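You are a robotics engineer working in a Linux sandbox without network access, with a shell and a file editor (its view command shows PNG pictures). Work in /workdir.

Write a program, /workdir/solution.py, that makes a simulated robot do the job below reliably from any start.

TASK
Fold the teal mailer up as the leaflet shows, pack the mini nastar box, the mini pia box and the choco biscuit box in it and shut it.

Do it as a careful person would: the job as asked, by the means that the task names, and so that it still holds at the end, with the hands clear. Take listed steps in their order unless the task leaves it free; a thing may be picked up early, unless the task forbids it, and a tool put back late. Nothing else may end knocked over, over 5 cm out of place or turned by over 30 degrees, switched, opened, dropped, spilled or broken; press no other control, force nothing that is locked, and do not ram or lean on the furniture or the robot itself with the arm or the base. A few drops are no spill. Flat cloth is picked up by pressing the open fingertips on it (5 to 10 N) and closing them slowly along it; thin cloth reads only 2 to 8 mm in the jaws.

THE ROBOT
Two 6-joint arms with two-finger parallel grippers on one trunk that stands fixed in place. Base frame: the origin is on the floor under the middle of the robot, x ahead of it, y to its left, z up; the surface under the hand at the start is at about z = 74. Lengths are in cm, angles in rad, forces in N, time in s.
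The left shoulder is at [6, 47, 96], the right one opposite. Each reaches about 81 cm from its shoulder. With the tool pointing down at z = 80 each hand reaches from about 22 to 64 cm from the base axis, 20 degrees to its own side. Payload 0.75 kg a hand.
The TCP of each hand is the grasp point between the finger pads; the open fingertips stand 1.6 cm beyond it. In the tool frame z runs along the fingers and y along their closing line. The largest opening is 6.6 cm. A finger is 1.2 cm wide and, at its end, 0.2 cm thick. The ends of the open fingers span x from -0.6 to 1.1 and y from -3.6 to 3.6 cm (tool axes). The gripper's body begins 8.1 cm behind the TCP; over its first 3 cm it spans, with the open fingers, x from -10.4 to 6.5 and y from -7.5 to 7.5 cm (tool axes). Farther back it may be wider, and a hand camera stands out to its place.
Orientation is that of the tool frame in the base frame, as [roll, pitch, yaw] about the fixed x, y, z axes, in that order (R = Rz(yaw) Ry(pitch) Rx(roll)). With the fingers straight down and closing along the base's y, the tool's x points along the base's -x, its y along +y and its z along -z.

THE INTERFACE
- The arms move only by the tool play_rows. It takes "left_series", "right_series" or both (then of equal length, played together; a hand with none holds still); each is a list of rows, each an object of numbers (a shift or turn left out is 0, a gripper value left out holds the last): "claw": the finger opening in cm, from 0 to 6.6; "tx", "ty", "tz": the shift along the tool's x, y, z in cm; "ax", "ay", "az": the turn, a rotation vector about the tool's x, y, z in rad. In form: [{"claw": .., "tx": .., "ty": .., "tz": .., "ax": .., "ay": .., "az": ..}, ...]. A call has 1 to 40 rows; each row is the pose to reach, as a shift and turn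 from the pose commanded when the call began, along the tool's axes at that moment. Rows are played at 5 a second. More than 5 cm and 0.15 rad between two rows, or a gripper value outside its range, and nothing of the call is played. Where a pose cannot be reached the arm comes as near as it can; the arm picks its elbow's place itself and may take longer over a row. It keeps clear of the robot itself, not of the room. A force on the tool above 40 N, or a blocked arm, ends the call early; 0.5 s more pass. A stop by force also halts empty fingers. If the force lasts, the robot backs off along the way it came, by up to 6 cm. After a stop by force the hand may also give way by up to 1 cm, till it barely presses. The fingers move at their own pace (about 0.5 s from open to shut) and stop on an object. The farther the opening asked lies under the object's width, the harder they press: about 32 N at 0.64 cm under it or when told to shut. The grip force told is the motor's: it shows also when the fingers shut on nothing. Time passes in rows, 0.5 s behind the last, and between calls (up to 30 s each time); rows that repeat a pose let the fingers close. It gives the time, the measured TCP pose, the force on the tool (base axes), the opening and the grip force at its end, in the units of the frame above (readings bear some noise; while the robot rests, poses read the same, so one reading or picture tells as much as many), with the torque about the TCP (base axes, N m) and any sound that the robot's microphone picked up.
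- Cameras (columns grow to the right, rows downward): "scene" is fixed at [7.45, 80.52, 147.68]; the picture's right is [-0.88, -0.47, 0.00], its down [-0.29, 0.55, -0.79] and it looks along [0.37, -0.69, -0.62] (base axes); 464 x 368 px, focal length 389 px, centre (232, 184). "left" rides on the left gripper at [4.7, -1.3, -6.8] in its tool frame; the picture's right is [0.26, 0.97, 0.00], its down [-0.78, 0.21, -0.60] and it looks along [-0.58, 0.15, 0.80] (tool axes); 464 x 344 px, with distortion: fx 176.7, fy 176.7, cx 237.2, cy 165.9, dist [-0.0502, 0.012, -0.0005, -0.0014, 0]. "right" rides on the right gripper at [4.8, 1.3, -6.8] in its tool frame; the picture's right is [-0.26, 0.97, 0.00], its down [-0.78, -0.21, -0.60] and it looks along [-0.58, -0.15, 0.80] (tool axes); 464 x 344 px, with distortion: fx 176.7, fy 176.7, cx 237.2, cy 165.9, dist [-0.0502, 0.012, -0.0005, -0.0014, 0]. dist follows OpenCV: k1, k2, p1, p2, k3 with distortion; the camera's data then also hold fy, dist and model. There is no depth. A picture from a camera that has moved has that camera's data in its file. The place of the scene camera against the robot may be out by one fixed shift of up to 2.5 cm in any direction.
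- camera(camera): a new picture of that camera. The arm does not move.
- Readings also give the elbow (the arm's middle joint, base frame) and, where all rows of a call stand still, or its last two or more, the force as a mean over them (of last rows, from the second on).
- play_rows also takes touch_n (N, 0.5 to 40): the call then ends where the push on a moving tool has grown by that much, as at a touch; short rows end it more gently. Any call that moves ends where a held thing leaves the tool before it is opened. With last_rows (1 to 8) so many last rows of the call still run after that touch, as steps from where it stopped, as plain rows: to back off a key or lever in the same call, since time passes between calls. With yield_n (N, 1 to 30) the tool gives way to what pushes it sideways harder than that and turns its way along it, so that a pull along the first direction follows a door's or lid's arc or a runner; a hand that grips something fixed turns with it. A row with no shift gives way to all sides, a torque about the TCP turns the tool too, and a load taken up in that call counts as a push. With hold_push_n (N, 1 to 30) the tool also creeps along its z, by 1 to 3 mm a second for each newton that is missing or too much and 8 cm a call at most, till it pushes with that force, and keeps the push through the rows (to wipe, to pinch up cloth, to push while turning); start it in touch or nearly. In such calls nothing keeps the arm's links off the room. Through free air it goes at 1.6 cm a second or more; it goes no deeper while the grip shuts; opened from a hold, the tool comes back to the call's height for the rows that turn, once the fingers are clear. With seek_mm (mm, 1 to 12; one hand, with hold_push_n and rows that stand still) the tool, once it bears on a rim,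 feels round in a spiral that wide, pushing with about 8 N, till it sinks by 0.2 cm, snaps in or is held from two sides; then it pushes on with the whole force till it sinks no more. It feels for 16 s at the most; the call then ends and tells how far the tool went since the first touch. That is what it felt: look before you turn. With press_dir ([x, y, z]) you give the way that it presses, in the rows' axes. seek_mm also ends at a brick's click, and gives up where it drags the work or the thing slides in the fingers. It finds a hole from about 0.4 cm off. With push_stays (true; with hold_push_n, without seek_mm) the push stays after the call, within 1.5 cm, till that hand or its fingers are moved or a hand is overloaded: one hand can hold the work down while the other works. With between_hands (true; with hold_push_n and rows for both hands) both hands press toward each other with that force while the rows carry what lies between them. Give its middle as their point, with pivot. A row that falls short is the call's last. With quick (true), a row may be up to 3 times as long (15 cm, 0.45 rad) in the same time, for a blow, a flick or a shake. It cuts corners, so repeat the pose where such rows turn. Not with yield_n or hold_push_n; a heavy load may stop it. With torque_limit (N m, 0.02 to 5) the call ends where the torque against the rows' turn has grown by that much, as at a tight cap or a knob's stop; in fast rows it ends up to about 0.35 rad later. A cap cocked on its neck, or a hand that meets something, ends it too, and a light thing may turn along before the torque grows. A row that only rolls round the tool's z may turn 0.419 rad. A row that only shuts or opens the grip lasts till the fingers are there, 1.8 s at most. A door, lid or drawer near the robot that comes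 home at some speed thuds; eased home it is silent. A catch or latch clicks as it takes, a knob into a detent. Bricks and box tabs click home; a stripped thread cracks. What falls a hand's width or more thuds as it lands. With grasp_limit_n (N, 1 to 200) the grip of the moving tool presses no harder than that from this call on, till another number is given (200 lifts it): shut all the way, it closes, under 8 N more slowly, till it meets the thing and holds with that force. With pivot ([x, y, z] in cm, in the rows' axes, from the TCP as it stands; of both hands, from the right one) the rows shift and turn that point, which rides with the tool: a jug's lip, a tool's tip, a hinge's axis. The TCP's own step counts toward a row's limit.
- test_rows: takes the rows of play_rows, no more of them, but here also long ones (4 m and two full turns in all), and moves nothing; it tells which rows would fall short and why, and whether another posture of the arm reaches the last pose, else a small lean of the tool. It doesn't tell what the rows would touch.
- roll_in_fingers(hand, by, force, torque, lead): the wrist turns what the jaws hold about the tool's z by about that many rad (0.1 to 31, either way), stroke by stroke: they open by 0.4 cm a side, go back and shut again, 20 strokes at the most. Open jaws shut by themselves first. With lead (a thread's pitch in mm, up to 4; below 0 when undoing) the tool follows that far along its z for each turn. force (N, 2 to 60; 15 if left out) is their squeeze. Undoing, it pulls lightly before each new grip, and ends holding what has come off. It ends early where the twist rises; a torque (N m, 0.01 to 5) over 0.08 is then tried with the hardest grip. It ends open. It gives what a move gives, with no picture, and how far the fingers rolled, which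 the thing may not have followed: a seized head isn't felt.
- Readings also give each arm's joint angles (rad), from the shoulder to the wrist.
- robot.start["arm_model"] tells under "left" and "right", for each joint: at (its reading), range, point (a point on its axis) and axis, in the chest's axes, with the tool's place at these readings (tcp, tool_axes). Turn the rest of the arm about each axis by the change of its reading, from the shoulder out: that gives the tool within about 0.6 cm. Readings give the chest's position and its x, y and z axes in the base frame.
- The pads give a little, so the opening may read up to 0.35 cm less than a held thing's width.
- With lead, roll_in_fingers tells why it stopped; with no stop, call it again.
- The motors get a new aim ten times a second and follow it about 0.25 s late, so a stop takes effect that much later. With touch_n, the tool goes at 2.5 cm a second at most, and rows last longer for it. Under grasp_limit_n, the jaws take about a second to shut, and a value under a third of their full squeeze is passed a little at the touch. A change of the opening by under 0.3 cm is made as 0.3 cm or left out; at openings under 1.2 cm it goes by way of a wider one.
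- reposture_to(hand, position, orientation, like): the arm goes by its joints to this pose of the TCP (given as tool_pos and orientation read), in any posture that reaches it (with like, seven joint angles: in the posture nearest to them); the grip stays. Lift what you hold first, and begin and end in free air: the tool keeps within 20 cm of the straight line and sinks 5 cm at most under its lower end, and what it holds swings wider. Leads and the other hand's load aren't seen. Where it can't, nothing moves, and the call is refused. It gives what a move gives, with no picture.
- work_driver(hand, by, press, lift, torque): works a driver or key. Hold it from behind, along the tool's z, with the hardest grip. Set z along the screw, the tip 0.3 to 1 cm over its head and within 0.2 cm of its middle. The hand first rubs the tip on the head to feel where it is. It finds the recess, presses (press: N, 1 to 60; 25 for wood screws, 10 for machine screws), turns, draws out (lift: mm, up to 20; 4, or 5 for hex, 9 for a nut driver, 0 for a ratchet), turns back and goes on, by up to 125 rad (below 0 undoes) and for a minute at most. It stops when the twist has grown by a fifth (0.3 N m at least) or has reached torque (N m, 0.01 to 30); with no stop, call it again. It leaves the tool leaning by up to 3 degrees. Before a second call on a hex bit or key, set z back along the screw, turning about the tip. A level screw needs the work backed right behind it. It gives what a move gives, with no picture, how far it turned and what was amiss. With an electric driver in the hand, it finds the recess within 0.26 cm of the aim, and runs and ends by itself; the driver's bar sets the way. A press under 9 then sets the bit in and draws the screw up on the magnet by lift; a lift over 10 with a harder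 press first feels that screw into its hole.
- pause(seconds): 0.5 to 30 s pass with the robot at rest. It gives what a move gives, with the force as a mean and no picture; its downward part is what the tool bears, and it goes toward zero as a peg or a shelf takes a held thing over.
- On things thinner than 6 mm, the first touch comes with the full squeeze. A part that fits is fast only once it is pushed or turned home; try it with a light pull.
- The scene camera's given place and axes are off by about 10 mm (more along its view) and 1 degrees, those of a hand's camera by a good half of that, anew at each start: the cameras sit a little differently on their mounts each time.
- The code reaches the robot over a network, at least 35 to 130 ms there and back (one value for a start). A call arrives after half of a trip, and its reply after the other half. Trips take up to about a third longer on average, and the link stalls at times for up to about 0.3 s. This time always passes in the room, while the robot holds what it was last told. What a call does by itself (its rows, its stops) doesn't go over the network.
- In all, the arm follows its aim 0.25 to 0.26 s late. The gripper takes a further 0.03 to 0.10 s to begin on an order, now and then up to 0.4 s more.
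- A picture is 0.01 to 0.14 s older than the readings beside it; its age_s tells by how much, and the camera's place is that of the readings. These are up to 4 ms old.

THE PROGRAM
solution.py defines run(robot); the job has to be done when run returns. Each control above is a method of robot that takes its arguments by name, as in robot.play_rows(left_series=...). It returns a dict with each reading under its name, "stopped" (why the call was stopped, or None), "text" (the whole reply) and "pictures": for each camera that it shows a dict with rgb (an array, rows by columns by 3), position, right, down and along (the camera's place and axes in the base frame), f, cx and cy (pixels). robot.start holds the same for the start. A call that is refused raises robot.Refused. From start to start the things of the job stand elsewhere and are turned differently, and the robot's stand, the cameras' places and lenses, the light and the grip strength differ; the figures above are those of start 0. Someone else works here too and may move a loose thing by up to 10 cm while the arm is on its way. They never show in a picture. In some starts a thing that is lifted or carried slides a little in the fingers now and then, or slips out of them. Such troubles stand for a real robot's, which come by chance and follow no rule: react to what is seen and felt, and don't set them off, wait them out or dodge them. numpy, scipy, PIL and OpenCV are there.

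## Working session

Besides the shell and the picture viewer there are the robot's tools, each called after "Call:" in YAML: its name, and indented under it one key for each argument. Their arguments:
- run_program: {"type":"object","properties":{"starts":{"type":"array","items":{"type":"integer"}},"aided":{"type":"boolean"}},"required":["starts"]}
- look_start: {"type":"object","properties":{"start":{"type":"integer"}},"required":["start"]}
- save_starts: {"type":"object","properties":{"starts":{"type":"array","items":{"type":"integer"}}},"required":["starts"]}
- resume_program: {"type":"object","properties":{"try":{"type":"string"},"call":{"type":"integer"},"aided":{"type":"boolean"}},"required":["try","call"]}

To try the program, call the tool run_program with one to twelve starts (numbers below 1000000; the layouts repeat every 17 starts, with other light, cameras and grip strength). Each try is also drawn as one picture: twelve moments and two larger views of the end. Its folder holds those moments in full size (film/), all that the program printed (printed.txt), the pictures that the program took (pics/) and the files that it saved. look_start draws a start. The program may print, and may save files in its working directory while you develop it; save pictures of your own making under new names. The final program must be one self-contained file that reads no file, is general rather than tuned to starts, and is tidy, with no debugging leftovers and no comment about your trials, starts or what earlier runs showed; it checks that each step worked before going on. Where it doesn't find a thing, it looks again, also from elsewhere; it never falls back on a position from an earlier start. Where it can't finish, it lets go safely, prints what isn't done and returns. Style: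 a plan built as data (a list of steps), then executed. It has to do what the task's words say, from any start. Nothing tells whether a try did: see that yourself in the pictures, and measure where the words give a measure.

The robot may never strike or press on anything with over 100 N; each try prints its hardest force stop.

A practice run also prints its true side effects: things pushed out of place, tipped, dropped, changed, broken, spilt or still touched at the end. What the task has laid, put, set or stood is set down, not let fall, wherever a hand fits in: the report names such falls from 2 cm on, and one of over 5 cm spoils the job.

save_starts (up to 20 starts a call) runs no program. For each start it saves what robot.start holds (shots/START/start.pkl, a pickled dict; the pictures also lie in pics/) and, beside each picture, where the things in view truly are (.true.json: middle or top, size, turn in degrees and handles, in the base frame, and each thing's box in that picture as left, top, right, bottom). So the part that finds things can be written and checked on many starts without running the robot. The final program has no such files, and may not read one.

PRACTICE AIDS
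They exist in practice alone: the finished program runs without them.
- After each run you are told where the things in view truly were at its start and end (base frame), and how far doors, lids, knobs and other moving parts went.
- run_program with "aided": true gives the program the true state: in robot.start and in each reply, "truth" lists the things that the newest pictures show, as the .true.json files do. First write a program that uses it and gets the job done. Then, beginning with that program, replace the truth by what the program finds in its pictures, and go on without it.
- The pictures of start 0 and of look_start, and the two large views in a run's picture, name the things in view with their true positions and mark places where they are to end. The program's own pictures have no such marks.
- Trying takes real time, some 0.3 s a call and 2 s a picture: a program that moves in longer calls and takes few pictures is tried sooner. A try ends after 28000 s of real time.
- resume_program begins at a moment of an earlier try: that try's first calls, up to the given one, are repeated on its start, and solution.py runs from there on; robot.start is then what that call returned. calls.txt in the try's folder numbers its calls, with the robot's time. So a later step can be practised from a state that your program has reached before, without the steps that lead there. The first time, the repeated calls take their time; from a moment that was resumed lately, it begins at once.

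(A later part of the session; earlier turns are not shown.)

```bash
cd /workdir; cat src/core.py src/model.py
```

```text
import re
from collections import Counter, namedtuple
from itertools import islice, product

import numpy as np
import cv2
from scipy.linalg import block_diag
from scipy.ndimage import map_coordinates
from scipy.optimize import minimize
from scipy.spatial.distance import cdist
from scipy.spatial.transform import Rotation

HANDS = ('left', 'right')
SIDE = {'left': -1, 'right': 1}
OTHER = {'left': 'right', 'right': 'left'}
UP = np.array([0, 0, 1.0])
OPEN = 6.6
TIP = np.array([0.38, 0, 1.62])                      # middle of the fingertips, tool frame
JOINTS = [0, 1, 3, 4, 5, 6]
STIFFNESS = np.array([75, 250, 227, 78, 100, 10.4])  # N m / rad
LAG = np.array([4.5, 11, 8, 3, 3.5, 7]) * 1e-3       # rad by which friction holds a joint back
STAND = np.array([17.6, 84.3])                       # the robot's base board reaches that far ahead and up
HULL = np.array([(x, s * y, z) for s in (-1, 1) for x, y, z in (  # outer corners of the open gripper, from its tips
    (-2.9, 6, -6), (2.4, 6, -6), (-2.2, 6.2, -9), (1.8, 6.2, -9), (0, 7.6, -9.9), (6.1, 2.4, -8.2), (-10.9, 2.1, -10.8))])


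class Trouble(Exception):
    """A step did not work out."""


class Cramped(Trouble):
    """A hand had no room in front of the robot's own body."""


def sind(a):
    return np.sin(np.radians(a))


def cosd(a):
    return np.cos(np.radians(a))


def unit(v):
    v = np.asarray(v, float)
    return v / np.linalg.norm(v)


def rot(v):
    return cv2.Rodrigues(np.asarray(v, float))[0]


def rotvec(R):
    return Rotation.from_matrix(R).as_rotvec()


def wrap(a, period=360):
    return (a + period / 2) % period - period / 2


def span(a, b, step):
    """Values from a (left out) to b in even steps."""
    return np.linspace(a, b, int(np.ceil(abs(b - a) / step)) + 1)[1:]


class Aim:
    """Where the middle of the fingertips is to be, how the tool lies, its opening and the force it exerts."""

    def __init__(self, p, R, claw, push=(0, 0, 0)):
        self.p, self.R, self.claw, self.push = np.array(p, float), R, claw, np.array(push, float)

    def but(self, shift=0.0, back=0.0, claw=None, push=None):
        return Aim(self.p + shift - back * self.R[:, 2], self.R, self.claw if claw is None else claw,
                   self.push if push is None else push)

    def towards(self, other, f):
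        return Aim(self.p + f * (other.p - self.p), self.R @ rot(f * rotvec(self.R.T @ other.R)),
                   self.claw + f * (other.claw - self.claw), self.push + f * (other.push - self.push))


class Arm:
    """Kinematics of one arm, with the offsets between its read and its true joint angles."""

    def __init__(self, model, chest):
        self.at = np.array(model['at'])[JOINTS]
        self.low, self.high = np.array(model['range'])[JOINTS].T + [[0.03], [-0.03]]
        self.points = np.array(model['point'])[JOINTS] + chest
        self.axes = [unit(model['axis'][j]) for j in JOINTS]
        self.tcp = np.array(model['tcp']) + chest
        self.tool = Rotation.from_matrix(np.array(model['tool_axes']).T).as_matrix()
        self.offsets = np.zeros(6)
        self.lag = np.zeros(6)
        self.sag = np.zeros(6)
        self.q = self.q_aim = self.q_sent = self.aim = self.width = None

    def chain(self, q):
        R, t, axes, points = np.eye(3), np.zeros(3), [], []
        for axis, point, angle in zip(self.axes, self.points, q - self.at):
            axes.append(R @ axis)
            points.append(R @ point + t)
            turn = rot(axis * angle)
            t, R = t + R @ (point - turn @ point), R @ turn
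        return R @ self.tcp + t, R @ self.tool, np.array(axes), np.array(points)

    def tip(self, q):
        p, R, axes, points = self.chain(q + self.offsets)
        return p + R @ TIP, R, axes, points

    def solve(self, aim, q):
        """Joint angles near q that reach the aim, or None."""
        for _ in range(60):
            p, R, axes, points = self.tip(q)
            error = np.r_[aim.p - p, 20 * rotvec(aim.R @ R.T)]
            if np.abs(error).max() < 0.004:
                return q
            J = np.vstack([np.cross(axes, p - points).T, 20 * axes.T])
            step = np.linalg.solve(J.T @ J + 0.05 * np.eye(6), J.T @ error)
            q = np.clip(q + step / max(1, np.abs(step).max() / 0.3), self.low, self.high)
        return None

    def posture(self, aim):
        """Joint angles for the aim with the elbow up and the wrist bent down, or None."""
        x, y, _ = aim.p - 21.7 * aim.R[:, 2] - self.points[1]
        for roll in (0, -1.6, 1.6, -2.8, 2.8):
            q = self.solve(aim, np.array([np.arctan2(y, x) * self.axes[0][2], 0.4, 1.3, 0, 1.2, roll]))
            if q is not None and q[4] > 0.15 and q[2] > 0.3 and abs(q[3]) < 2.75:
                return q
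        return None

    def track(self, aims, last, q, step=None):
        """Rows of (joint angles, aim) along straight lines from last through the aims, step cm or one aim a row."""
        rows = []
        for aim in aims:
            count = max(1, np.linalg.norm(aim.p - last.p) / step, np.linalg.norm(aim.push - last.push) / 3,
                        np.linalg.norm(rotvec(last.R.T @ aim.R)) / 0.11) if step else 1
            for f in span(0, 1, 1 / count + 1e-9):
                between = last.towards(aim, f)
                between.angles = getattr(aim, 'angles', None)  #DEV
                q = self.solve(between, q)
                if q is None:
                    raise Trouble(f'a hand cannot reach {between.p.round()}')
                rows.append((q, between))
            last = aim
        return rows

    def can(self, first, *aims, margin=0.0):
        """Whether the hand gets through these aims with its elbow bent and clear of the base board."""
        q = self.posture(first)
        try:
            rows = q is not None and [(q, first)] + self.track(aims, first, q, 4)
        except Trouble:
            return False
        return rows and all(q[2] > 0.45 and (q + self.strain(q, aim.push) <= self.high).all()
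                            and not ((aim.p + HULL @ aim.R.T)[:, ::2] < STAND + margin).all(axis=1).any() for q, aim in rows)

    def strain(self, q, push):
        """The angles by which the soft joints give while the hand exerts the push."""
        p, _, axes, points = self.tip(q)
        return np.cross(axes, p - points) @ push / 100 / STIFFNESS

    def command(self, q, push):
        """Joint angles to send so that the soft joints come to q and exert the push."""
        self.lag = np.clip(self.lag + 3 * (q - self.q_aim), -LAG, LAG)
        self.q_aim = q
        return q + self.lag + self.sag + self.strain(q, push)

    def parts(self, sent):
        """How many rows the way from the last command to this one takes."""
        (p1, R1), (p2, R2) = self.chain(self.q_sent)[:2], self.chain(sent)[:2]
        return int(max(np.linalg.norm(p2 - p1) / 4.4, np.linalg.norm(rotvec(R1.T @ R2)) / 0.135)) + 1

    def send(self, origin, sent, aim, parts):
        """The rows that lead on to the command sent, in a call that begins at the command origin."""
        (p0, R0), rows = self.chain(origin)[:2], []
        for k in range(1, parts + 1):
            p, R = self.chain(self.q_sent + (sent - self.q_sent) * k / parts)[:2]
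            values = np.r_[R0.T @ (p - p0), rotvec(R0.T @ R), np.clip(aim.claw, 0, OPEN)]
            rows.append(dict(zip(('tx', 'ty', 'tz', 'ax', 'ay', 'az', 'claw'), map(float, values))))
        self.q_sent, self.aim = sent, aim
        return rows

    def calibrate(self, offsets):
        self.offsets = offsets
        self.aim = Aim(*self.tip(self.q_aim)[:2], self.aim.claw, self.aim.push)

    def settle(self):
        """Take the measured pose as the commanded one."""
        self.q_aim = self.q_sent = self.q
        self.lag, self.sag = np.zeros(6), np.zeros(6)
        self.aim = Aim(*self.tip(self.q)[:2], self.aim.claw if self.aim else self.width)


class Rig:
    """Moves the two arms."""

    def __init__(self, robot):
        self.robot = robot
        self.loaded = False
        self.clicks = 0
        start = robot.start
        start = dev.start(robot)  #DEV
        self.arms = {h: Arm(start['arm_model'][h], start['chest position']) for h in HANDS}
        self.note(start)
        for arm in self.arms.values():
            arm.settle()

    def note(self, reply):
        self.reply = reply
        self.clicks += 'click' in reply.get('text', '')
        for hand, arm in self.arms.items():
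            arm.q = np.array(reply[hand + '_joint angles'])[JOINTS]
            arm.width = reply[hand + '_gripper_width']

    def play(self, tracks, **options):
        """Play, for one hand or both, lists of (joint angles, aim). Returns False if a load was lost on the way."""
        arms = [self.arms[hand] for hand in tracks]
        for hand in tracks: dev.check(self, hand, tracks[hand])  #DEV
        rows = list(zip(*[[(arm.command(q, aim.push), aim) for q, aim in track] for arm, track in zip(arms, tracks.values())]))
        while rows:
            series, used, origins = {hand + '_series': [] for hand in tracks}, [], [arm.q_sent for arm in arms]
            for index, row in enumerate(rows):
                parts = max(arm.parts(sent) for arm, (sent, _) in zip(arms, row))
                if len(used) + parts > 40:
                    break
                used += [index + 1] * parts
                for arm, origin, (sent, aim), lines in zip(arms, origins, row, series.values()):
                    lines += arm.send(origin, sent, aim, parts)
            dev.before(self)  #DEV
            try:
                self.note(self.robot.play_rows(**series, **options))
                stop = self.reply['stopped']
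            except self.robot.Refused as refusal:
                stop = str(refusal)
                dev.log('   REFUSED', stop)  #DEV
            for hand in tracks: dev.moved(self, hand)  #DEV
            if stop and 'held thing left' in stop and not self.loaded:
                for hand, arm in self.arms.items():
                    arm.q_sent = arm.q
                    if hand not in tracks:
                        self.play({hand: [(arm.q_aim, arm.aim)]})
                row = re.search(r'row (\d+)', stop)
                rows = rows[used[min(int(row[1]), len(used)) - 1 if row else -1]:] or rows[-1:]
            elif stop or 'out of reach' in self.reply['text']:
                for arm in self.arms.values() if stop else arms:
                    arm.settle()
                if stop and 'held thing left' in stop:
                    return False
                if "robot's body" in self.reply['text']:
                    raise Cramped('a hand came too near the robot')
                raise Trouble('a hand was stopped' if stop else 'a hand fell short')
            else:
                rows = rows[used[-1]:]
        return True

    def go(self, hand, *aims, step=1.0, rest=1, **options):
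        """Move the fingertips along straight lines through the aims, step cm a row."""
        arm = self.arms[hand]
        track = arm.track(aims, arm.aim, arm.q_aim, step)
        return self.play({hand: track + track[-1:] * rest}, **options)

    def together(self, courses):
        """Move both hands in step, with one row for each of their aims."""
        self.play({hand: arm.track(courses[hand], arm.aim, arm.q_aim) for hand, arm in self.arms.items()})

    def swing(self, hand, aim):
        """Move through free air by the joints."""
        arm = self.arms[hand]
        goal = arm.posture(aim)
        if goal is None:
            raise Trouble(f'the {hand} hand cannot reach {aim.p.round()}')
        rows = max(np.abs(goal - arm.q_aim).max() / 0.12, np.linalg.norm(aim.p - arm.aim.p) / 3.5, 1)
        self.play({hand: [(arm.q_aim + f * (goal - arm.q_aim), aim) for f in span(0, 1, 1 / rows)]})
        self.learn(hand)

    def learn(self, hand):
        """At rest in free air: note how far the joints hang off their command."""
        arm = self.arms[hand]
        arm.sag += 0.6 * (arm.q_aim - arm.q)

    def trim(self, hand, tolerance=0.15):
        """Shift the command until the soft arm has truly come to its aim."""
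        arm = self.arms[hand]
        goal = arm.aim.p
        for _ in range(3):
            error = goal - arm.tip(arm.q)[0]
            if not tolerance < np.linalg.norm(error) < 2.5 or not self.go(hand, arm.aim.but(np.clip(0.8 * error, -1, 1))):
                break

    def dwell(self, hand):
        """Keep a fold at its aim for some seconds, while its crease gives."""
        arm = self.arms[hand]
        goal = arm.aim.p
        for _ in range(3):
            self.wait(0.8)
            self.go(hand, arm.aim.but(np.clip(0.7 * (goal - arm.tip(arm.q)[0]), -0.7, 0.7)))
        self.wait(2.5)
        dev.log('   dwell', dev.JOB.box.R.T @ (arm.tip(arm.q)[0] - goal))  #DEV

    def lift_force(self, hand):
        return self.reply.get(hand + '_mean force', self.reply[hand + '_force'])[2]

    def touch_down(self, hand, depth, force=4.0):
        """Lower the hand in small steps until something holds it up."""
        arm, free = self.arms[hand], self.lift_force(hand)
        lag = arm.tip(arm.q)[0][2] - arm.aim.p[2]
        for _ in span(0, depth, 0.2):
            self.go(hand, arm.aim.but(-0.2 * UP))
            if self.lift_force(hand) > max(free, 2) + force or arm.tip(arm.q)[0][2] - arm.aim.p[2] > max(lag, 0) + 0.16:
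                return
        raise Trouble(f'the {hand} hand met nothing')

    def grip(self, hand, claw, limit=200, rest=3):
        return self.go(hand, self.arms[hand].aim.but(claw=claw), rest=rest, grasp_limit_n=limit)

    def wait(self, seconds):
        self.note(self.robot.pause(seconds=seconds))


# The mailer. Its frame: u along the long side, v toward the lid, w up; fold angles in degrees.
TABLE = 74.0
CARD = 0.3
WALL_V, WALL_H, EAR_U, SIDE_U, LID_V, WING_U, FLAP_V = 4.9, 7.3, 8.48, 8.83, 12.19, 7.68, 21.66
TOP_U, INNER_U, END_U, WING_TIP = 16.12, 16.8, 23.92, (14.0, 17.6)


def mirrored(half):
    return half + [(-u, v) for u, v in half[::-1]]


def panel_table():
    """name: (parent, point on the hinge, hinge axis, outline in the flat blank)"""
    table = {
        'base': (None, None, None, mirrored([(SIDE_U, -4.9), (SIDE_U, 4.9)])),
        'front': ('base', (0, -WALL_V), (-1, 0, 0), mirrored([(8.45, -4.9), (8.45, -12.2)])),
        'back': ('base', (0, WALL_V), (1, 0, 0), mirrored([(8.45, 4.9), (8.45, LID_V)])),
        'lid': ('back', (0, LID_V), (1, 0, 0), mirrored([(7.7, LID_V), (7.7, FLAP_V)])),
        'flap': ('lid', (0, FLAP_V), (1, 0, 0),
                 mirrored([(7.2, FLAP_V), (7.2, 26.3), (6.95, 27.3), (6.2, 28.08), (5.2, 28.35)])),
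    }
    ear = [(8.45, 5.2), (12.5, 5.2), (12.86, 5.6), (12.86, 10.45), (10.3, 11.9), (8.45, 12.0)]
    wing = [(7.7, 12.45), (9.3, 12.8), (10.7, 13.5), (12.3, 14.7), (14.0, 16.5), (14.0, 18.7), (7.7, 21.03)]
    for hand, s in SIDE.items():
        for name, parent, u, outline in (
                ('front ear', 'front', EAR_U, [(u, -v) for u, v in ear]),
                ('back ear', 'back', EAR_U, ear),
                ('wing', 'lid', WING_U, wing),
                ('outer', 'base', SIDE_U, [(SIDE_U, -5), (TOP_U, -5), (TOP_U, 5), (SIDE_U, 5)]),
                ('top', hand + ' outer', TOP_U, [(TOP_U, -4.62), (INNER_U, -4.62), (INNER_U, 4.62), (TOP_U, 4.62)]),
                ('inner', hand + ' top', INNER_U, [(INNER_U, -4.62), (END_U, -4.33), (END_U, 4.33), (INNER_U, 4.62)])):
            table[f'{hand} {name}'] = (parent, (s * u, 0), (0, -s, 0), [(s * a, b) for a, b in outline])
    return table


PANELS = panel_table()


def farthest(name):
    """The angle at which a panel is stopped by the others."""
    return {'lid': 91.5, 'outer': 91}.get(name.split()[-1], 180)


def panel_pose(name, angles):
    """Rotation and shift that take a panel from the flat blank to its folded place."""
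    parent, point, axis, _ = PANELS[name]
    if parent is None:
        return np.eye(3), np.zeros(3)
    R, t = panel_pose(parent, angles)
    turn, point = rot(np.radians(angles.get(name, 0)) * np.array(axis)), np.array([*point, CARD / 2])
    return R @ turn, t + R @ (point - turn @ point)


def folded(name, point, angles):
    R, t = panel_pose(name, angles)
    return np.asarray(point, float) @ R.T + t


def heading(azimuth, elevation):
    return np.array([cosd(elevation) * cosd(azimuth), cosd(elevation) * sind(azimuth), sind(elevation)])


class Mailer:
    """What is known of the mailer: its place and its fold angles."""

    def __init__(self, x, y, yaw, z=TABLE):
        self.pose = np.array([x, y, yaw], float)
        self.z = z
        self.angles = {name: 0.0 for name in PANELS if name != 'base'}

    @property
    def R(self):
        return rot(UP * np.radians(self.pose[2]))

    def world(self, point):
        return np.asarray(point, float) @ self.R.T + [*self.pose[:2], self.z]

    def local(self, point):
        return (np.asarray(point, float) - [*self.pose[:2], self.z]) @ self.R

    def aim(self, tip, wrist, across, claw, lens, push=(0, 0, 0), centred=False):
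        """An aim given in the mailer's frame.

        One fingertip (or with centred, the middle of both) is at tip, the wrist lies in the direction wrist,
        the other finger in the direction across, and the hand's camera is on the side lens."""
        z = -unit(wrist)
        y = unit(np.asarray(across, float) - z * (z @ across))
        middle = np.asarray(tip, float) + (0 if centred else claw / 2 * y)
        y = y * np.sign(np.cross(y, z) @ lens)
        return Aim(self.world(middle), self.R @ np.column_stack([np.cross(y, z), y, z]), claw, self.R @ push)

    def side_aim(self, hand, tip, azimuth, elevation, roll, claw, push=(0, 0, 0), centred=False):
        """An aim for a hand that comes from its own end of the mailer.

        The wrist lies at the elevation, swung toward the lid by the azimuth. Without roll the other finger is
        above the one at tip and the camera faces the front; roll turns the other finger toward the lid."""
        flip = np.array([SIDE[hand], 1, 1])
        above, beside = heading(azimuth + 180, 90 - elevation), heading(azimuth + 90, 0)
        return self.aim(tip, flip * heading(azimuth, elevation), flip * (above * cosd(roll) + beside * sind(roll)),
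                        claw, flip * (above * sind(roll) - beside * cosd(roll)), push, centred)


def lookup(table, key):
    """Interpolate in a table of key: values."""
    return [np.interp(key, list(table), column) for column in zip(*table.values())]
```

```bash
cd /workdir; cat src/bench.py src/fold.py
```

```text
# The table and the goods. Colours are told by their hue against that of the table.
GOODS = {'mini nastar box': (11.0, 5.0), 'mini pia box': (10.5, 5.2), 'choco biscuit box': (10.0, 4.8)}
GOOD_HEIGHT = 1.6


def rectangle(length, width):
    return np.array([(-1, -1), (1, -1), (1, 1), (-1, 1)]) * [length / 2, width / 2]


def footprint(outlines, poses):
    """The cells of the map that the outlines cover at any of the poses."""
    cells = np.zeros(MAP_X.shape, np.uint8)
    for x, y, yaw in poses:
        R = rot(UP * np.radians(yaw))[:2, :2]
        for outline in outlines:
            corners = (np.array(outline) @ R.T + [x - MAP_X[0, 0], y - MAP_Y[0, 0]]) / CELL
            cv2.fillConvexPoly(cells, np.int32(16 * corners[:, ::-1]), 1, shift=4)
    return cells > 0


def grown(cells, margin):
    return cv2.distanceTransform(np.uint8(~cells), cv2.DIST_L2, 3) * CELL <= margin


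def hues(view):
    return np.log((view.rgb[..., [0, 2]] + 8) / (view.rgb[..., 1:2] + 8))


class Bench:
    """Finds the goods and the free part of the table."""

    def __init__(self, views, box):
        self.box = box
        samples = {view.hand: [] for view in views}
        for view in views:
            _, _, pixels, normals, kinds = view.expected_edges(Shape(box))
            column, row = np.int32(np.clip((pixels + 5 * normals)[kinds == STEP], 0, view.size - 1)).T
            samples[view.hand] += list(hues(view)[row, column][view.rgb[row, column, 0] > 70])
        every = sum(samples.values(), [])
        self.table_hue = {hand: np.median(found if len(found) > 30 else every, axis=0) for hand, found in samples.items()}
        kinds = [self.sort(view) for view in views]
        bare = sum(v.top_down(k['table'] | k['card'], box.z) for v, k in zip(views, kinds))
        seen = sum(v.top_down(~k['robot'], box.z) for v, k in zip(views, kinds))
        self.places = {name: self.find(name, views) for name in GOODS}
        taken = (bare < 0.45 * seen) & (seen > 0.5) & ~grown(self.goods(), 2.5)
        taken = cv2.morphologyEx(np.uint8(taken), cv2.MORPH_OPEN, np.ones((3, 3)))
        self.fixtures = cv2.morphologyEx(taken, cv2.MORPH_CLOSE, np.ones((13, 13))) > 0
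        self.unseen = seen < 0.5

    def goods(self, but=None):
        """The cells that the goods cover."""
        cells = np.zeros(MAP_X.shape, bool)
        for name, place in self.places.items():
            if place is not None and name != but:
                cells |= footprint([rectangle(*GOODS[name])], [place])
        return cells

    def sort(self, view):
        """Masks of what the pixels show."""
        hue = hues(view)
        red, blue = (hue - self.table_hue[view.hand]).transpose(2, 0, 1)
        robot = (view.rgb.max(axis=2) < 85) & (np.abs(hue).max(axis=2) < 0.13) & (red < -0.02)
        table = np.hypot(np.where(red < 0, 0.6 * red, red), blue) < 0.05
        nastar, pia, choco = GOODS
        return {'robot': robot, 'table': table, 'card': view.teal > 0.12,
                nastar: (blue < -0.2) & (red < 0.15), pia: (red > 0.1) & (blue > 0.15),
                choco: (red > 0.02) & (red < 0.4) & (np.abs(blue) < 0.12) & ~table}

    def find(self, name, views, height=0.0, near=None, radius=15):
        """The place (x, y, yaw) of a good that lies at this height over the table, or None."""
        kinds, outline, z = [self.sort(view) for view in views], rectangle(*GOODS[name]), self.box.z + height
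        bare = [k['table'] | k['card'] for k in kinds]
        evidence = sum(v.top_down(k[name] - 0.5 * b, z + GOOD_HEIGHT) for v, k, b in zip(views, kinds, bare))
        evidence /= np.maximum(1, sum(v.top_down(~k['robot'], z + GOOD_HEIGHT) for v, k in zip(views, kinds)))
        if near is not None:
            evidence[np.hypot(MAP_X - near[0], MAP_Y - near[1]) > radius + 6] = 0
        area, *place = best_place(evidence, [outline], range(0, 180, 6), 7)
        if area < 7:
            return None
        corners = np.array([(u, v, w) for u, v in outline for w in (0, GOOD_HEIGHT)])
        middle = np.array([*place[:2], z])
        weights = [(v, np.where(b, -1, np.where(k[name], 1, 0.7 * ~k['robot'])))
                   for v, k, b in zip(views, kinds, bare) if v.within(v.project(middle)) and (middle - v.p) @ v.R[:, 2] > 8]

        def silhouette(view, pose):
            hull = cv2.convexHull(np.int32(16 * view.project(Mailer(*pose, z).world(corners)).clip(-2e3, 2e3)))
            return cv2.fillConvexPoly(np.zeros(view.card.shape, np.uint8), hull, 1, shift=4), cv2.contourArea(hull) / 256

        def misfit(pose):
            return -sum(weight[silhouette(view, pose)[0] > 0].sum() for view, weight in weights)

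        simplex = np.array(place) + np.vstack([np.zeros(3), np.diag([0.7, 0.7, 6])])
        best = minimize(misfit, place, method='Nelder-Mead', options={'initial_simplex': simplex, 'xatol': 0.05, 'fatol': 5})
        fills = [weight[mask > 0].sum() / full for view, weight in weights for mask, full in [silhouette(view, best.x)]]
        self.fill = max(fills, default=0)  #DEV
        return best.x if max(fills, default=0) > 0.6 else None


FRONT_GRIP = {       # angle of the front wall: the finger's distance from the hinge, lean, opening
    50: (6.2, 8, 3), 75: (5.1, 8, 3), 90: (4.9, 12, 3), 130: (5.7, 16, 3), 160: (5.7, 18, 3)}
EAR_BEND = {0: 42, 20: 34, 45: 18, 68: -5, 84: -32}     # angle of the back wall: that of the ear by which it is raised
TAB_GRIP = {         # side of the camera; the finger's distance from the hinge; angle of the tab: its v, azimuth, elevation
    'back ear': (-1, 3.5, {-40: (8.0, 14, 30), 0: (7.5, 12, 32), 90: (7.5, 12, 30), 134: (7.95, -3, 25)}),
    'front ear': (1, 3.5, {-30: (-8.5, -25, 70), 10: (-8.0, 0, 55)}),
    'wing': (1, 5.0, {0: (16.2, 12, 15), 90: (16.4, 12, 15), 134: (16.4, 0, 15)})}
SHUT, AJAR = {'lid': 91, 'flap': 89}, [{'lid': 77, 'flap': 101}, {'lid': 60, 'flap': 112}, {'lid': 50, 'flap': 78}]
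KEEP = 0.59          # part of a fold that stays after it was held for some seconds
MORE = 4             # degrees by which each new try folds farther
SPRING = 0.25        # N cm by which a wall's crease resists, for each degree of the fold


def tag(aim, angles):  #DEV
    aim.angles = angles  #DEV
    return aim  #DEV


class Folding:
    """The moves that fold the mailer."""

    def reach(self, hand, aim, back=0.0, up=5.0):
        """Swing to a place clear of the aim and come to it in a straight line."""
        self.rig.swing(hand, aim.but(UP * up, back))
        self.rig.go(hand, aim, step=1.5)
        self.rig.learn(hand)

    def leave(self, hand, back=0.0, up=5.0, out=0.0):
        aim = self.rig.arms[hand].aim.but(push=(0, 0, 0))
        self.rig.go(hand, aim, aim.but(UP * up + self.box.R @ [SIDE[hand] * out, 0, 0], back), step=2, rest=0)

    def hold(self, hand, u, v, azimuth=0, force=22, elevation=57, roll=90, claw=OPEN, against=(0, 0)):
        """Press the blank on the table with the fingertips, leaning against the push that is to come."""
        for ease in range(5):
            tip = (u + 0.7 * ease * SIDE[hand], v, CARD + 0.5 * cosd(elevation))
            aim = self.box.side_aim(hand, tip, azimuth - 3 * ease, max(elevation - 2 * ease, 46), roll, claw, centred=True)
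            if self.rig.arms[hand].can(aim.but(9 * UP), aim.but(push=self.box.R @ [*against, -force])):
                break
        if ease: dev.log('   ease', ease)  #DEV
        self.press(hand, aim, force, against)

    def press(self, hand, aim, force, against=(0, 0)):
        self.reach(hand, aim.but(UP), up=8)
        self.rig.go(hand, aim, aim.but(push=-UP * force), aim.but(push=self.box.R @ [*against, -force]), step=0.4, rest=2)

    def pinch(self, hand, aim, back, up, force=16):
        self.reach(hand, aim, back, up)
        self.rig.grip(hand, 0)
        self.rig.go(hand, aim.but(claw=0, push=-UP * force))

    def pinch_front(self, hand):
        """Hold the box down by its upright front wall."""
        point = folded('front', (SIDE[hand] * 3.5, -9.9, CARD / 2), self.box.angles)
        self.pinch(hand, self.box.side_aim(hand, point, 0, 55, 90, 4, centred=True), 0, 6)

    def pinch_side(self, hand):
        """Hold the box down by a finished side wall, leaning away from the lid."""
        for elevation in (60, 63, 66, 69):
            aim = self.box.aim((SIDE[hand] * 8.45, -1.7, 5.7), heading(-90, elevation), (1, 0, 0), 4, (0, 1, 0), centred=True)
            if self.rig.arms[hand].can(aim, margin=1.5):
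                break
        self.pinch(hand, aim, 6, 0)

    def let_go(self, hand):
        arm = self.rig.arms[hand]
        self.rig.go(hand, arm.aim.but(push=(0, 0, 0)))
        height = arm.aim.p[2] - self.box.z
        if arm.aim.claw < 1 and height > 2:
            self.rig.grip(hand, 4, rest=1)
        if self.locked >= {'left inner', 'right inner'}:
            self.leave(hand, back=5, up=2)
        else:
            self.leave(hand, up=10 - height)

    def pry(self, hand, panel, edge, outward, side, lens, folds, effort):
        """Raise a flat panel by its cut edge.

        One corner of a fingertip presses on the edge and lifts it a little by friction. The finger then rolls
        toward side, so that its other corner gets under the card, and carries the panel up."""
        box, rig = self.box, self.rig
        edge, outward, side = np.array([*edge, 0.05]), np.array([*outward, 0]), np.array([*side, 0])
        top = sum(folds.values())
        self.outcome = {name: KEEP * fold for name, fold in folds.items()}

        def at(corner, roll=0, twist=10, depth=0.0, push=(0, 0, 0)):
            up, along = UP * cosd(roll) + side * sind(roll), side * cosd(roll) - UP * sind(roll)
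            wrist, inward = outward * cosd(83) + up * sind(83), up * cosd(83) - outward * sind(83)
            tip = corner + 0.5 * (along * cosd(twist) - inward * sind(twist)) - depth * unit(up + 0.27 * outward)
            return box.aim(tip, wrist, inward * cosd(twist) + along * sind(twist), OPEN, lens * side, push)

        def on(angle, roll=26, twist=-10):
            angles = {name: fold * angle / top for name, fold in folds.items()}
            press, lift, depth = lookup({0: (9, 0, 0), 14: (9, 0.45, 0), 25: (5, 0.6, 0.3), 45: (0, 1, 0.8)}, angle)
            normal = panel_pose(panel, angles)[0][:, 2]
            return tag(at(folded(panel, edge, angles), roll, twist, depth, effort * lift * normal - press * outward), angles)

        hook = np.degrees(0.9 / (edge - [*PANELS[panel][1], 0]).dot(outward))
        self.reach(hand, at(edge + outward + 1.15 * UP))
        rig.go(hand, at(edge + 0.6 * outward, push=-2 * UP), at(edge, push=-9 * outward - 2 * UP), step=0.3)
        rig.go(hand, on(hook, 0, 10), on(hook, twist=10), on(hook), *map(on, span(hook, top, 6)), step=0.6)
        rig.wait(5)
        dev.peek(hand, 'pried')  #DEV
        free = [on(angle).but(box.R @ outward, push=(0, 0, 0)) for angle in span(top, KEEP * top - 8, 12)]
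        rig.go(hand, *free, step=1.5)
        self.leave(hand, up=5)

    def swing_front(self, hand, top):
        """Bring one finger behind the raised edge of the front wall and swing the wall in."""
        box, rig, s = self.box, self.rig, SIDE[hand]
        start, top = box.angles['front'], top + MORE * self.extra
        self.outcome = {'front': KEEP * top, 'left front ear': -15, 'right front ear': -15}

        def on(angle, gap=0.0, load=1.0):
            radius, lean, claw = lookup(FRONT_GRIP, angle)
            R = panel_pose('front', {'front': angle})[0]
            gap += 0.1 + 1.2 * max(0, sind(75 - angle))
            tip = folded('front', (s * 3, -WALL_V - radius, -gap), {'front': angle})
            tip[2] = max(tip[2], 0.5)
            push = R[:, 2] * load * SPRING * max(0, min(angle, 2.4 * (angle - start))) / radius
            wrist = np.array([s * 0.12, -sind(lean), cosd(lean)])
            push[2] = min(push[2], 0)
            return tag(box.aim(tip, wrist, (0, 1, 0), claw, (s, 0, 0), push), {'front': max(angle, box.angles['front'])})

        first = on(start, 0.5)
        self.reach(hand, first.but(box.R @ [0, -1.8, 0]), up=5)
        dev.peek(hand, 'under')  #DEV
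        rig.go(hand, first, *map(on, span(start, top, 8)))
        rig.dwell(hand)
        dev.peek(hand, 'up')  #DEV
        box.angles.update(self.outcome)  #DEV
        rig.go(hand, *[on(a, load=0) for a in span(top, top * KEEP - 18, 10)], step=1.5)
        self.leave(hand, up=5)

    def raise_back(self, hand, top):
        """Take the raised ear, swing the back wall up by it and leave the ear in line with the wall."""
        box, rig, ear = self.box, self.rig, hand + ' back ear'
        start, v = box.angles['back'], 10.2
        self.outcome = {'back': KEEP * top, ear: 0}

        def on(wall, claw=0.0, load=0.0, bend=None):
            bend = np.interp(wall, list(EAR_BEND), list(EAR_BEND.values())) if bend is None else bend
            push = panel_pose('back', {'back': wall})[0][:, 2] * load * SPRING * min(wall, 2.4 * (wall - start)) / (v - WALL_V)
            return self.pinched(hand, ear, (EAR_U + 1.7, v), 18, -1, {'back': wall, ear: bend}, claw, push)

        self.scoop(hand, ear, (12.86, v + 0.6), on(start))
        dev.peek(hand, 'held')  #DEV
        rig.go(hand, *[on(a, load=1) for a in span(start, top, 6)])
        rig.wait(4)
        dev.peek(hand, 'up')  #DEV
        rig.go(hand, *[on(top + f * (KEEP * top + 5 - top), bend=np.interp(f, [0, 0.5, 1], [-32, 0, 6])) for f in span(0, 1, 0.15)])
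        rig.grip(hand, 3.5, rest=1)
        self.leave(hand, back=8, up=0)

    def scoop(self, hand, panel, edge, aim):
        """Slip one finger under the raised edge of a panel and shut the fingers on it at the aim."""
        box, s = self.box, SIDE[hand]
        above, out = aim.R[:, 1] * np.sign(aim.R[2, 1]), box.R @ [s, 0, 0]
        tip = box.world(folded(panel, (s * edge[0], edge[1], 0), box.angles)) + 1.7 * aim.R[:, 2] - 0.8 * above
        under = Aim([*tip[:2], max(tip[2], box.z + 0.7)] + 2.5 * above, aim.R, 5)
        self.reach(hand, under.but(3 * out + 0.9 * UP))
        self.rig.go(hand, under.but(2.4 * out), under, aim.but(claw=1.5), step=0.6)
        dev.peek(hand, 'under')  #DEV
        self.rig.grip(hand, 0)

    def pinched(self, hand, panel, point, rise, lens, angles, claw=0.0, push=(0, 0, 0)):
        """The aim that has the point of a panel between the fingertips, the wrist in the panel's plane."""
        angles = {**self.box.angles, **angles}
        u, along, normal = panel_pose(panel, angles)[0].T
        wrist = SIDE[hand] * u * cosd(rise) + along * sind(rise)
        middle = folded(panel, (SIDE[hand] * point[0], point[1], CARD / 2), angles)
        return tag(self.box.aim(middle, wrist, normal, claw, lens * along, push, centred=True), angles)

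    def crease_back(self, hand, top, lid):
        """Take the lid by its edge, bend it back and with it fold the back wall far over."""
        box, rig = self.box, self.rig
        start, first, top = box.angles['back'], box.angles['lid'], top + MORE * self.extra
        self.outcome = {'back': KEEP * top, 'lid': KEEP * lid + 3, 'left back ear': -36, 'right back ear': -36}

        def on(wall, bend, claw=0.0, load=0.0):
            moment = SPRING * (min(wall, 2.4 * (wall - start)) + min(-bend, 2.4 * (first - bend)))
            down = np.interp(wall, [start, max(start + 10, 85), 156], [0, 6, 11])
            push = np.array([0, -max(0, moment / WALL_H + down * cosd(wall)) / max(sind(wall), 0.7), -down])
            return self.pinched(hand, 'lid', (6.5, LID_V + 3), 15, -1, {'back': wall, 'lid': bend}, claw, load * push)

        self.reach(hand, on(start, first, 5), back=10, up=0)
        rig.grip(hand, 0)
        dev.peek(hand, 'held')  #DEV
        rig.go(hand, *[on(a, np.interp(a, [100, top - 5], [first, lid]), load=1) for a in span(start, top, 6)])
        rig.dwell(hand)
        dev.peek(hand, 'over')  #DEV
        rig.go(hand, *[on(top + f * (97 - top), lid + f * (self.outcome['lid'] - lid)) for f in span(0, 1, 0.1)])
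        rig.grip(hand, 4, rest=1)
        self.leave(hand, back=10, up=0)

    def crease_tab(self, hand, kind, top):
        """Fold an ear or a wing in and squeeze it toward the panel it hangs on, the other finger behind that."""
        box, rig, s, panel = self.box, self.rig, SIDE[hand], f'{hand} {kind}'
        parent, (hinge, _) = PANELS[panel][:2]
        lens, lever, grips = TAB_GRIP[kind]
        leaning = box.angles[parent], 100 + MORE * self.extra if parent == 'back' else box.angles[parent]

        def on(angle, reach, force=0.0, gap=0.0):
            v, azimuth, elevation = lookup(grips, angle)
            slack = 0.56 * gap + np.interp(angle, [98, 110], [0.9, 0])
            angles = {**box.angles, panel: angle, parent: np.interp(angle, [90, 134], leaning)}
            behind = -panel_pose(parent, angles)[0][:, 2]
            tip = folded(panel, (hinge + s * reach, v, -gap), angles)
            claw = (folded(parent, (0, v, 0), angles) - tip) @ behind + slack
            push = force * panel_pose(panel, {**angles, panel: min(angle, 85)})[0][:, 2]
            return tag(box.aim(tip, heading(azimuth, elevation) * [s, 1, 1], behind, max(claw, 0), UP * lens, push), {panel: max(angle, box.angles[panel])})

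        start, top = min(box.angles[panel], 70), top + MORE * self.extra
        self.outcome = {panel: KEEP * top, parent: box.angles[parent] + (parent != 'front')}
        first = on(start, min(lever - 0.2, 4), gap=2.0)
        self.rig.swing(hand, first.but(UP, back=7))
        rig.go(hand, tag(first, None), step=1.5)
        levers = [min(lever, 4), lever]
        rig.go(hand, *[on(a, np.interp(a, [10, 50], levers), force=np.clip((a - start) / 6, 0, 4)) for a in span(start, 90, 9)],
               on(98, lever, force=4), on(110, lever, force=4), on(134, max(lever, 4.4), force=3), on(140, lever / 2 + 2.25))
        dev.peek(hand, 'in')  #DEV
        rig.go(hand, on(top, 3.3), rest=3)
        rig.wait(5)
        dev.peek(hand, 'down')  #DEV
        box.angles.update(self.outcome)  #DEV
        rig.go(hand, *[on(a, 3.3) for a in span(top, top * KEEP - 20, 12)])
        self.leave(hand, back=7, up=1)

    def raise_side(self, hand):
        """Take the side wall by its raised end and stand it up."""
        box, rig, v = self.box, self.rig, -2.5
        outer, top, inner = (f'{hand} {part}' for part in ('outer', 'top', 'inner'))
        start, first = box.angles[outer], box.angles[top] + box.angles[inner]
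        self.outcome = {outer: KEEP * 90, top: 5, inner: 18}

        def on(wall):
            bend = np.interp(wall, [start, start + 20, 90], [max(first, 42 - start), 30, 12])
            return self.pinched(hand, inner, (END_U - 1.8, v), 0, -1, {outer: wall, top: bend / 4, inner: bend * 3 / 4})

        self.scoop(hand, inner, (END_U, v), on(start))
        rig.go(hand, *map(on, span(start, 91, 6)))
        rig.wait(5)
        dev.peek(hand, 'up')  #DEV
        box.angles.update(self.outcome)  #DEV
        rig.go(hand, *map(on, span(91, KEEP * 90, 8)))
        rig.grip(hand, 3.5, rest=1)
        self.leave(hand, back=4, up=0)

    def roll_side(self, hand):
        """One finger keeps the outer wall up while the other rolls the inner wall over and down."""
        box, rig, s = self.box, self.rig, SIDE[hand]
        outer, top, inner = (f'{hand} {part}' for part in ('outer', 'top', 'inner'))
        v, clicks, wall, start = -0.4, rig.clicks, box.angles[outer], box.angles[top] + box.angles[inner]
        self.outcome, self.otherwise = {outer: 90, top: 90, inner: 90}, [{outer: 52, top: 44, inner: 64}]

        def on(angle, wall=90, out=0.0):
            reach, tilt = lookup({72: (4.3, 20), 110: (4.9, 14), 150: (5.7, 3), 165: (6.0, -2), 180: (5.8, 2)}, angle)
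            point, angles = (s * (INNER_U + reach), v, 0), {outer: wall, top: angle / 2, inner: angle / 2}
            claw = (SIDE_U + 0.15 - s * folded(inner, point, {**angles, outer: 90})[0]) / cosd(tilt)
            tilt += 90 - wall
            across, wrist = (s * cosd(tilt), 0, -sind(tilt)), (s * sind(tilt), -sind(12), cosd(tilt))
            return tag(box.aim(folded(inner, point, angles) + [s * out, 0, 0], wrist, across, min(claw, OPEN), (0, -1, 0)), None if out else angles)

        if start < 70:
            start = 72
            self.reach(hand, on(start, out=16), up=3)
            rig.go(hand, on(start, out=1), on(start))
        else:
            start = np.clip(start, 110, 150)
            self.reach(hand, on(start, wall).but(back=1, claw=OPEN), back=7, up=0)
            dev.peek(hand, 'astride')  #DEV
            rig.go(hand, *[on(start, a) for a in span(min(wall, 89), 90, 6)])
        rig.go(hand, *map(on, span(start, 165, 8)))
        aim = on(180).but(0.2 * UP, claw=0)
        rig.go(hand, aim, rest=5, grasp_limit_n=200)
        dev.peek(hand, 'squeezed')  #DEV
        for squeeze in (4, 8, 13):
            rig.go(hand, aim, rest=4, grasp_limit_n=squeeze)
            rig.go(hand, aim.but(-0.5 * UP, push=-(4 + 2 * squeeze) * UP), rest=4)
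            dev.peek(hand, 'pressed')  #DEV
            if rig.clicks > clicks:
                break
            rig.go(hand, aim.but(-UP, claw=1.5), rest=2)
            rig.go(hand, aim.but(0.6 * UP, claw=1.5), aim.but(claw=1.5))
        rig.go(hand, rig.arms[hand].aim.but(push=(0, 0, 0)))
        box.angles.update(self.outcome)  #DEV
        rig.grip(hand, 3)
        self.leave(hand, up=8.5)
        top = box.aim((s * 8.15, v, WALL_H + CARD), (0, -sind(5), 1), (s, 0, 0), 0, (0, -1, 0), centred=True)
        rig.go(hand, top.but(1.5 * UP), rest=3)
        rig.go(hand, top, top.but(push=-19 * UP), rest=3)
        dev.peek(hand, 'pressed')  #DEV
        self.leave(hand, up=5)

    def is_locked(self, hand):
        return hand + ' inner' in self.locked

    def hold_side(self, hand, force=25):
        """Hold the box down by the top of a side wall, clear of the lid."""
        aim = self.box.side_aim(hand, (SIDE[hand] * 8.1, -1.2, WALL_H + 0.9), 0, 30, 90, 4.5, centred=True)
        self.reach(hand, aim.but(UP), back=3, up=3)
        self.rig.go(hand, aim, aim.but(push=-force * UP), step=0.4, rest=2)

    def crease_flap(self, hand, top):
        """Take the tuck flap by its side edge, raise the lid by it if that leans far over, and roll it toward the lid."""
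        box, rig = self.box, self.rig

        def on(lid, flap, claw=0.0):
            return self.pinched(hand, 'flap', (5.7, FLAP_V + 3.5), 0, 1, {'lid': lid, 'flap': flap}, claw)

        first, start, top = box.angles['lid'], box.angles['flap'], top + MORE * self.extra
        lid, rest = min(first, -15), min(first, 15)
        self.outcome = {'lid': rest, 'flap': KEEP * top}
        self.reach(hand, on(first, start, 4.5), back=7, up=0)
        rig.grip(hand, 0)
        dev.peek(hand, 'held')  #DEV
        rig.go(hand, *[on(a, start) for a in span(first, lid, 5)], *[on(lid, a) for a in span(start, top, 6)])
        rig.wait(5)
        dev.peek(hand, 'over')  #DEV
        box.angles.update(self.outcome)  #DEV
        rig.go(hand, *[on(lid, a) for a in span(top, KEEP * top, 8)], *[on(a, KEEP * top) for a in span(lid, rest, 5)])
        rig.grip(hand, 2.5, rest=1)
        self.leave(hand, back=10, up=0)

    def tip_lid(self, hand, top):
        """Push the lid forward from behind until it stays leaning over the box."""
        box, rig, s = self.box, self.rig, SIDE[hand]

        def on(angle, gap=0.0):
            angles = {**box.angles, 'lid': angle}
            tip = folded('lid', (s * 4.2, LID_V + 5, -gap - np.interp(angle, [-30, 20], [1, 0.4])), angles)
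            push = panel_pose('lid', angles)[0][:, 2] * max(0, SPRING * angle / 6) * (gap == 0)
            grip = lookup({-40: (14, 14), 20: (20, 20), 70: (5, 45)}, angle)
            return tag(box.side_aim(hand, tip, *grip, 0, 0, push), {'lid': max(angle, box.angles['lid'])})

        start, top = box.angles['lid'], top + MORE * self.extra
        self.outcome = {'lid': 0.4 * top}
        self.reach(hand, on(start, 1.5), back=7, up=0)
        rig.go(hand, *map(on, span(start, top, 6)))
        rig.wait(5)
        dev.peek(hand, 'over')  #DEV
        box.angles.update(self.outcome)  #DEV
        rig.go(hand, *map(on, span(top, KEEP * top - 5, 8)), on(KEEP * top - 5, 1.5))
        self.leave(hand, back=7, up=0)

    def tuck(self, hand):
        """Straddle the ridge of lid and flap, squeeze the flap in and steer it down behind the front wall."""
        box, rig, s = self.box, self.rig, SIDE[hand]
        reach, lid, flap = 3.6, box.angles['lid'], box.angles['flap']

        def on(lid, flap, push=0.0):
            angles = {**box.angles, 'lid': lid, 'flap': flap}
            on_lid = folded('lid', (s, FLAP_V - reach, -0.05), angles)
            across = folded('flap', (s, FLAP_V + reach, -0.05), angles) - on_lid
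            wrist = unit(np.cross(across, (1, 0, 0))) + [lean * s, 0, 0]
            return tag(box.aim(on_lid, wrist, across, np.linalg.norm(across), (s, 0, 0), -push * UP), angles)

        for lean in (0.3, 0.4, 0.5, 0.65, 0.8):
            if rig.arms[hand].can(on(lid, flap).but(3 * UP, back=1), on(lid, flap)):
                break
        dev.log('   lean', lean)  #DEV
        self.outcome, self.otherwise = SHUT, AJAR
        self.reach(hand, on(lid, flap).but(back=1, claw=OPEN), up=3)
        rig.go(hand, on(lid, flap).but(claw=OPEN))
        rig.trim(hand)
        dev.peek(hand, 'above')  #DEV
        rig.go(hand, *[on(lid, a) for a in span(flap, 126, 6)], rest=3)
        dev.peek(hand, 'bent')  #DEV
        rig.go(hand, *[on(a, 126, push=2) for a in span(lid, 54, 3)], rest=2)
        dev.peek(hand, 'in')  #DEV
        box.angles.update(self.outcome)  #DEV
        rig.go(hand, on(56, 116, 3), on(59, 104, 3), self.on_lid(hand, 63, 4), step=0.5)
        self.lower_lid(hand, 63)

    def on_lid(self, hand, angle, push):
        s = SIDE[hand]
        tip = folded('lid', (s, FLAP_V - 3.6, -0.05), {**self.box.angles, 'lid': angle})
        return self.box.aim(tip, (0.3 * s, np.interp(angle, [55, 90], [-0.35, -0.15]), 1), (0, -1, 0), 6, (s, 0, 0), -push * UP)

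    def lower_lid(self, hand, start):
        self.rig.go(hand, *[self.on_lid(hand, a, 6) for a in span(min(start, 89), 90, 14)], step=0.5)
        dev.peek(hand, 'down')  #DEV
        self.rig.go(hand, self.on_lid(hand, 90, 18), rest=4)
        dev.peek(hand, 'pressed')  #DEV
        self.rig.wait(4)
        self.leave(hand, up=8)

    def press_lid(self, hand):
        """Press the lid home, its flap being in the box."""
        start = self.box.angles['lid']
        self.outcome, self.otherwise = SHUT, AJAR
        self.reach(hand, self.on_lid(hand, start, 0).but(UP), up=4)
        self.lower_lid(hand, start)
```

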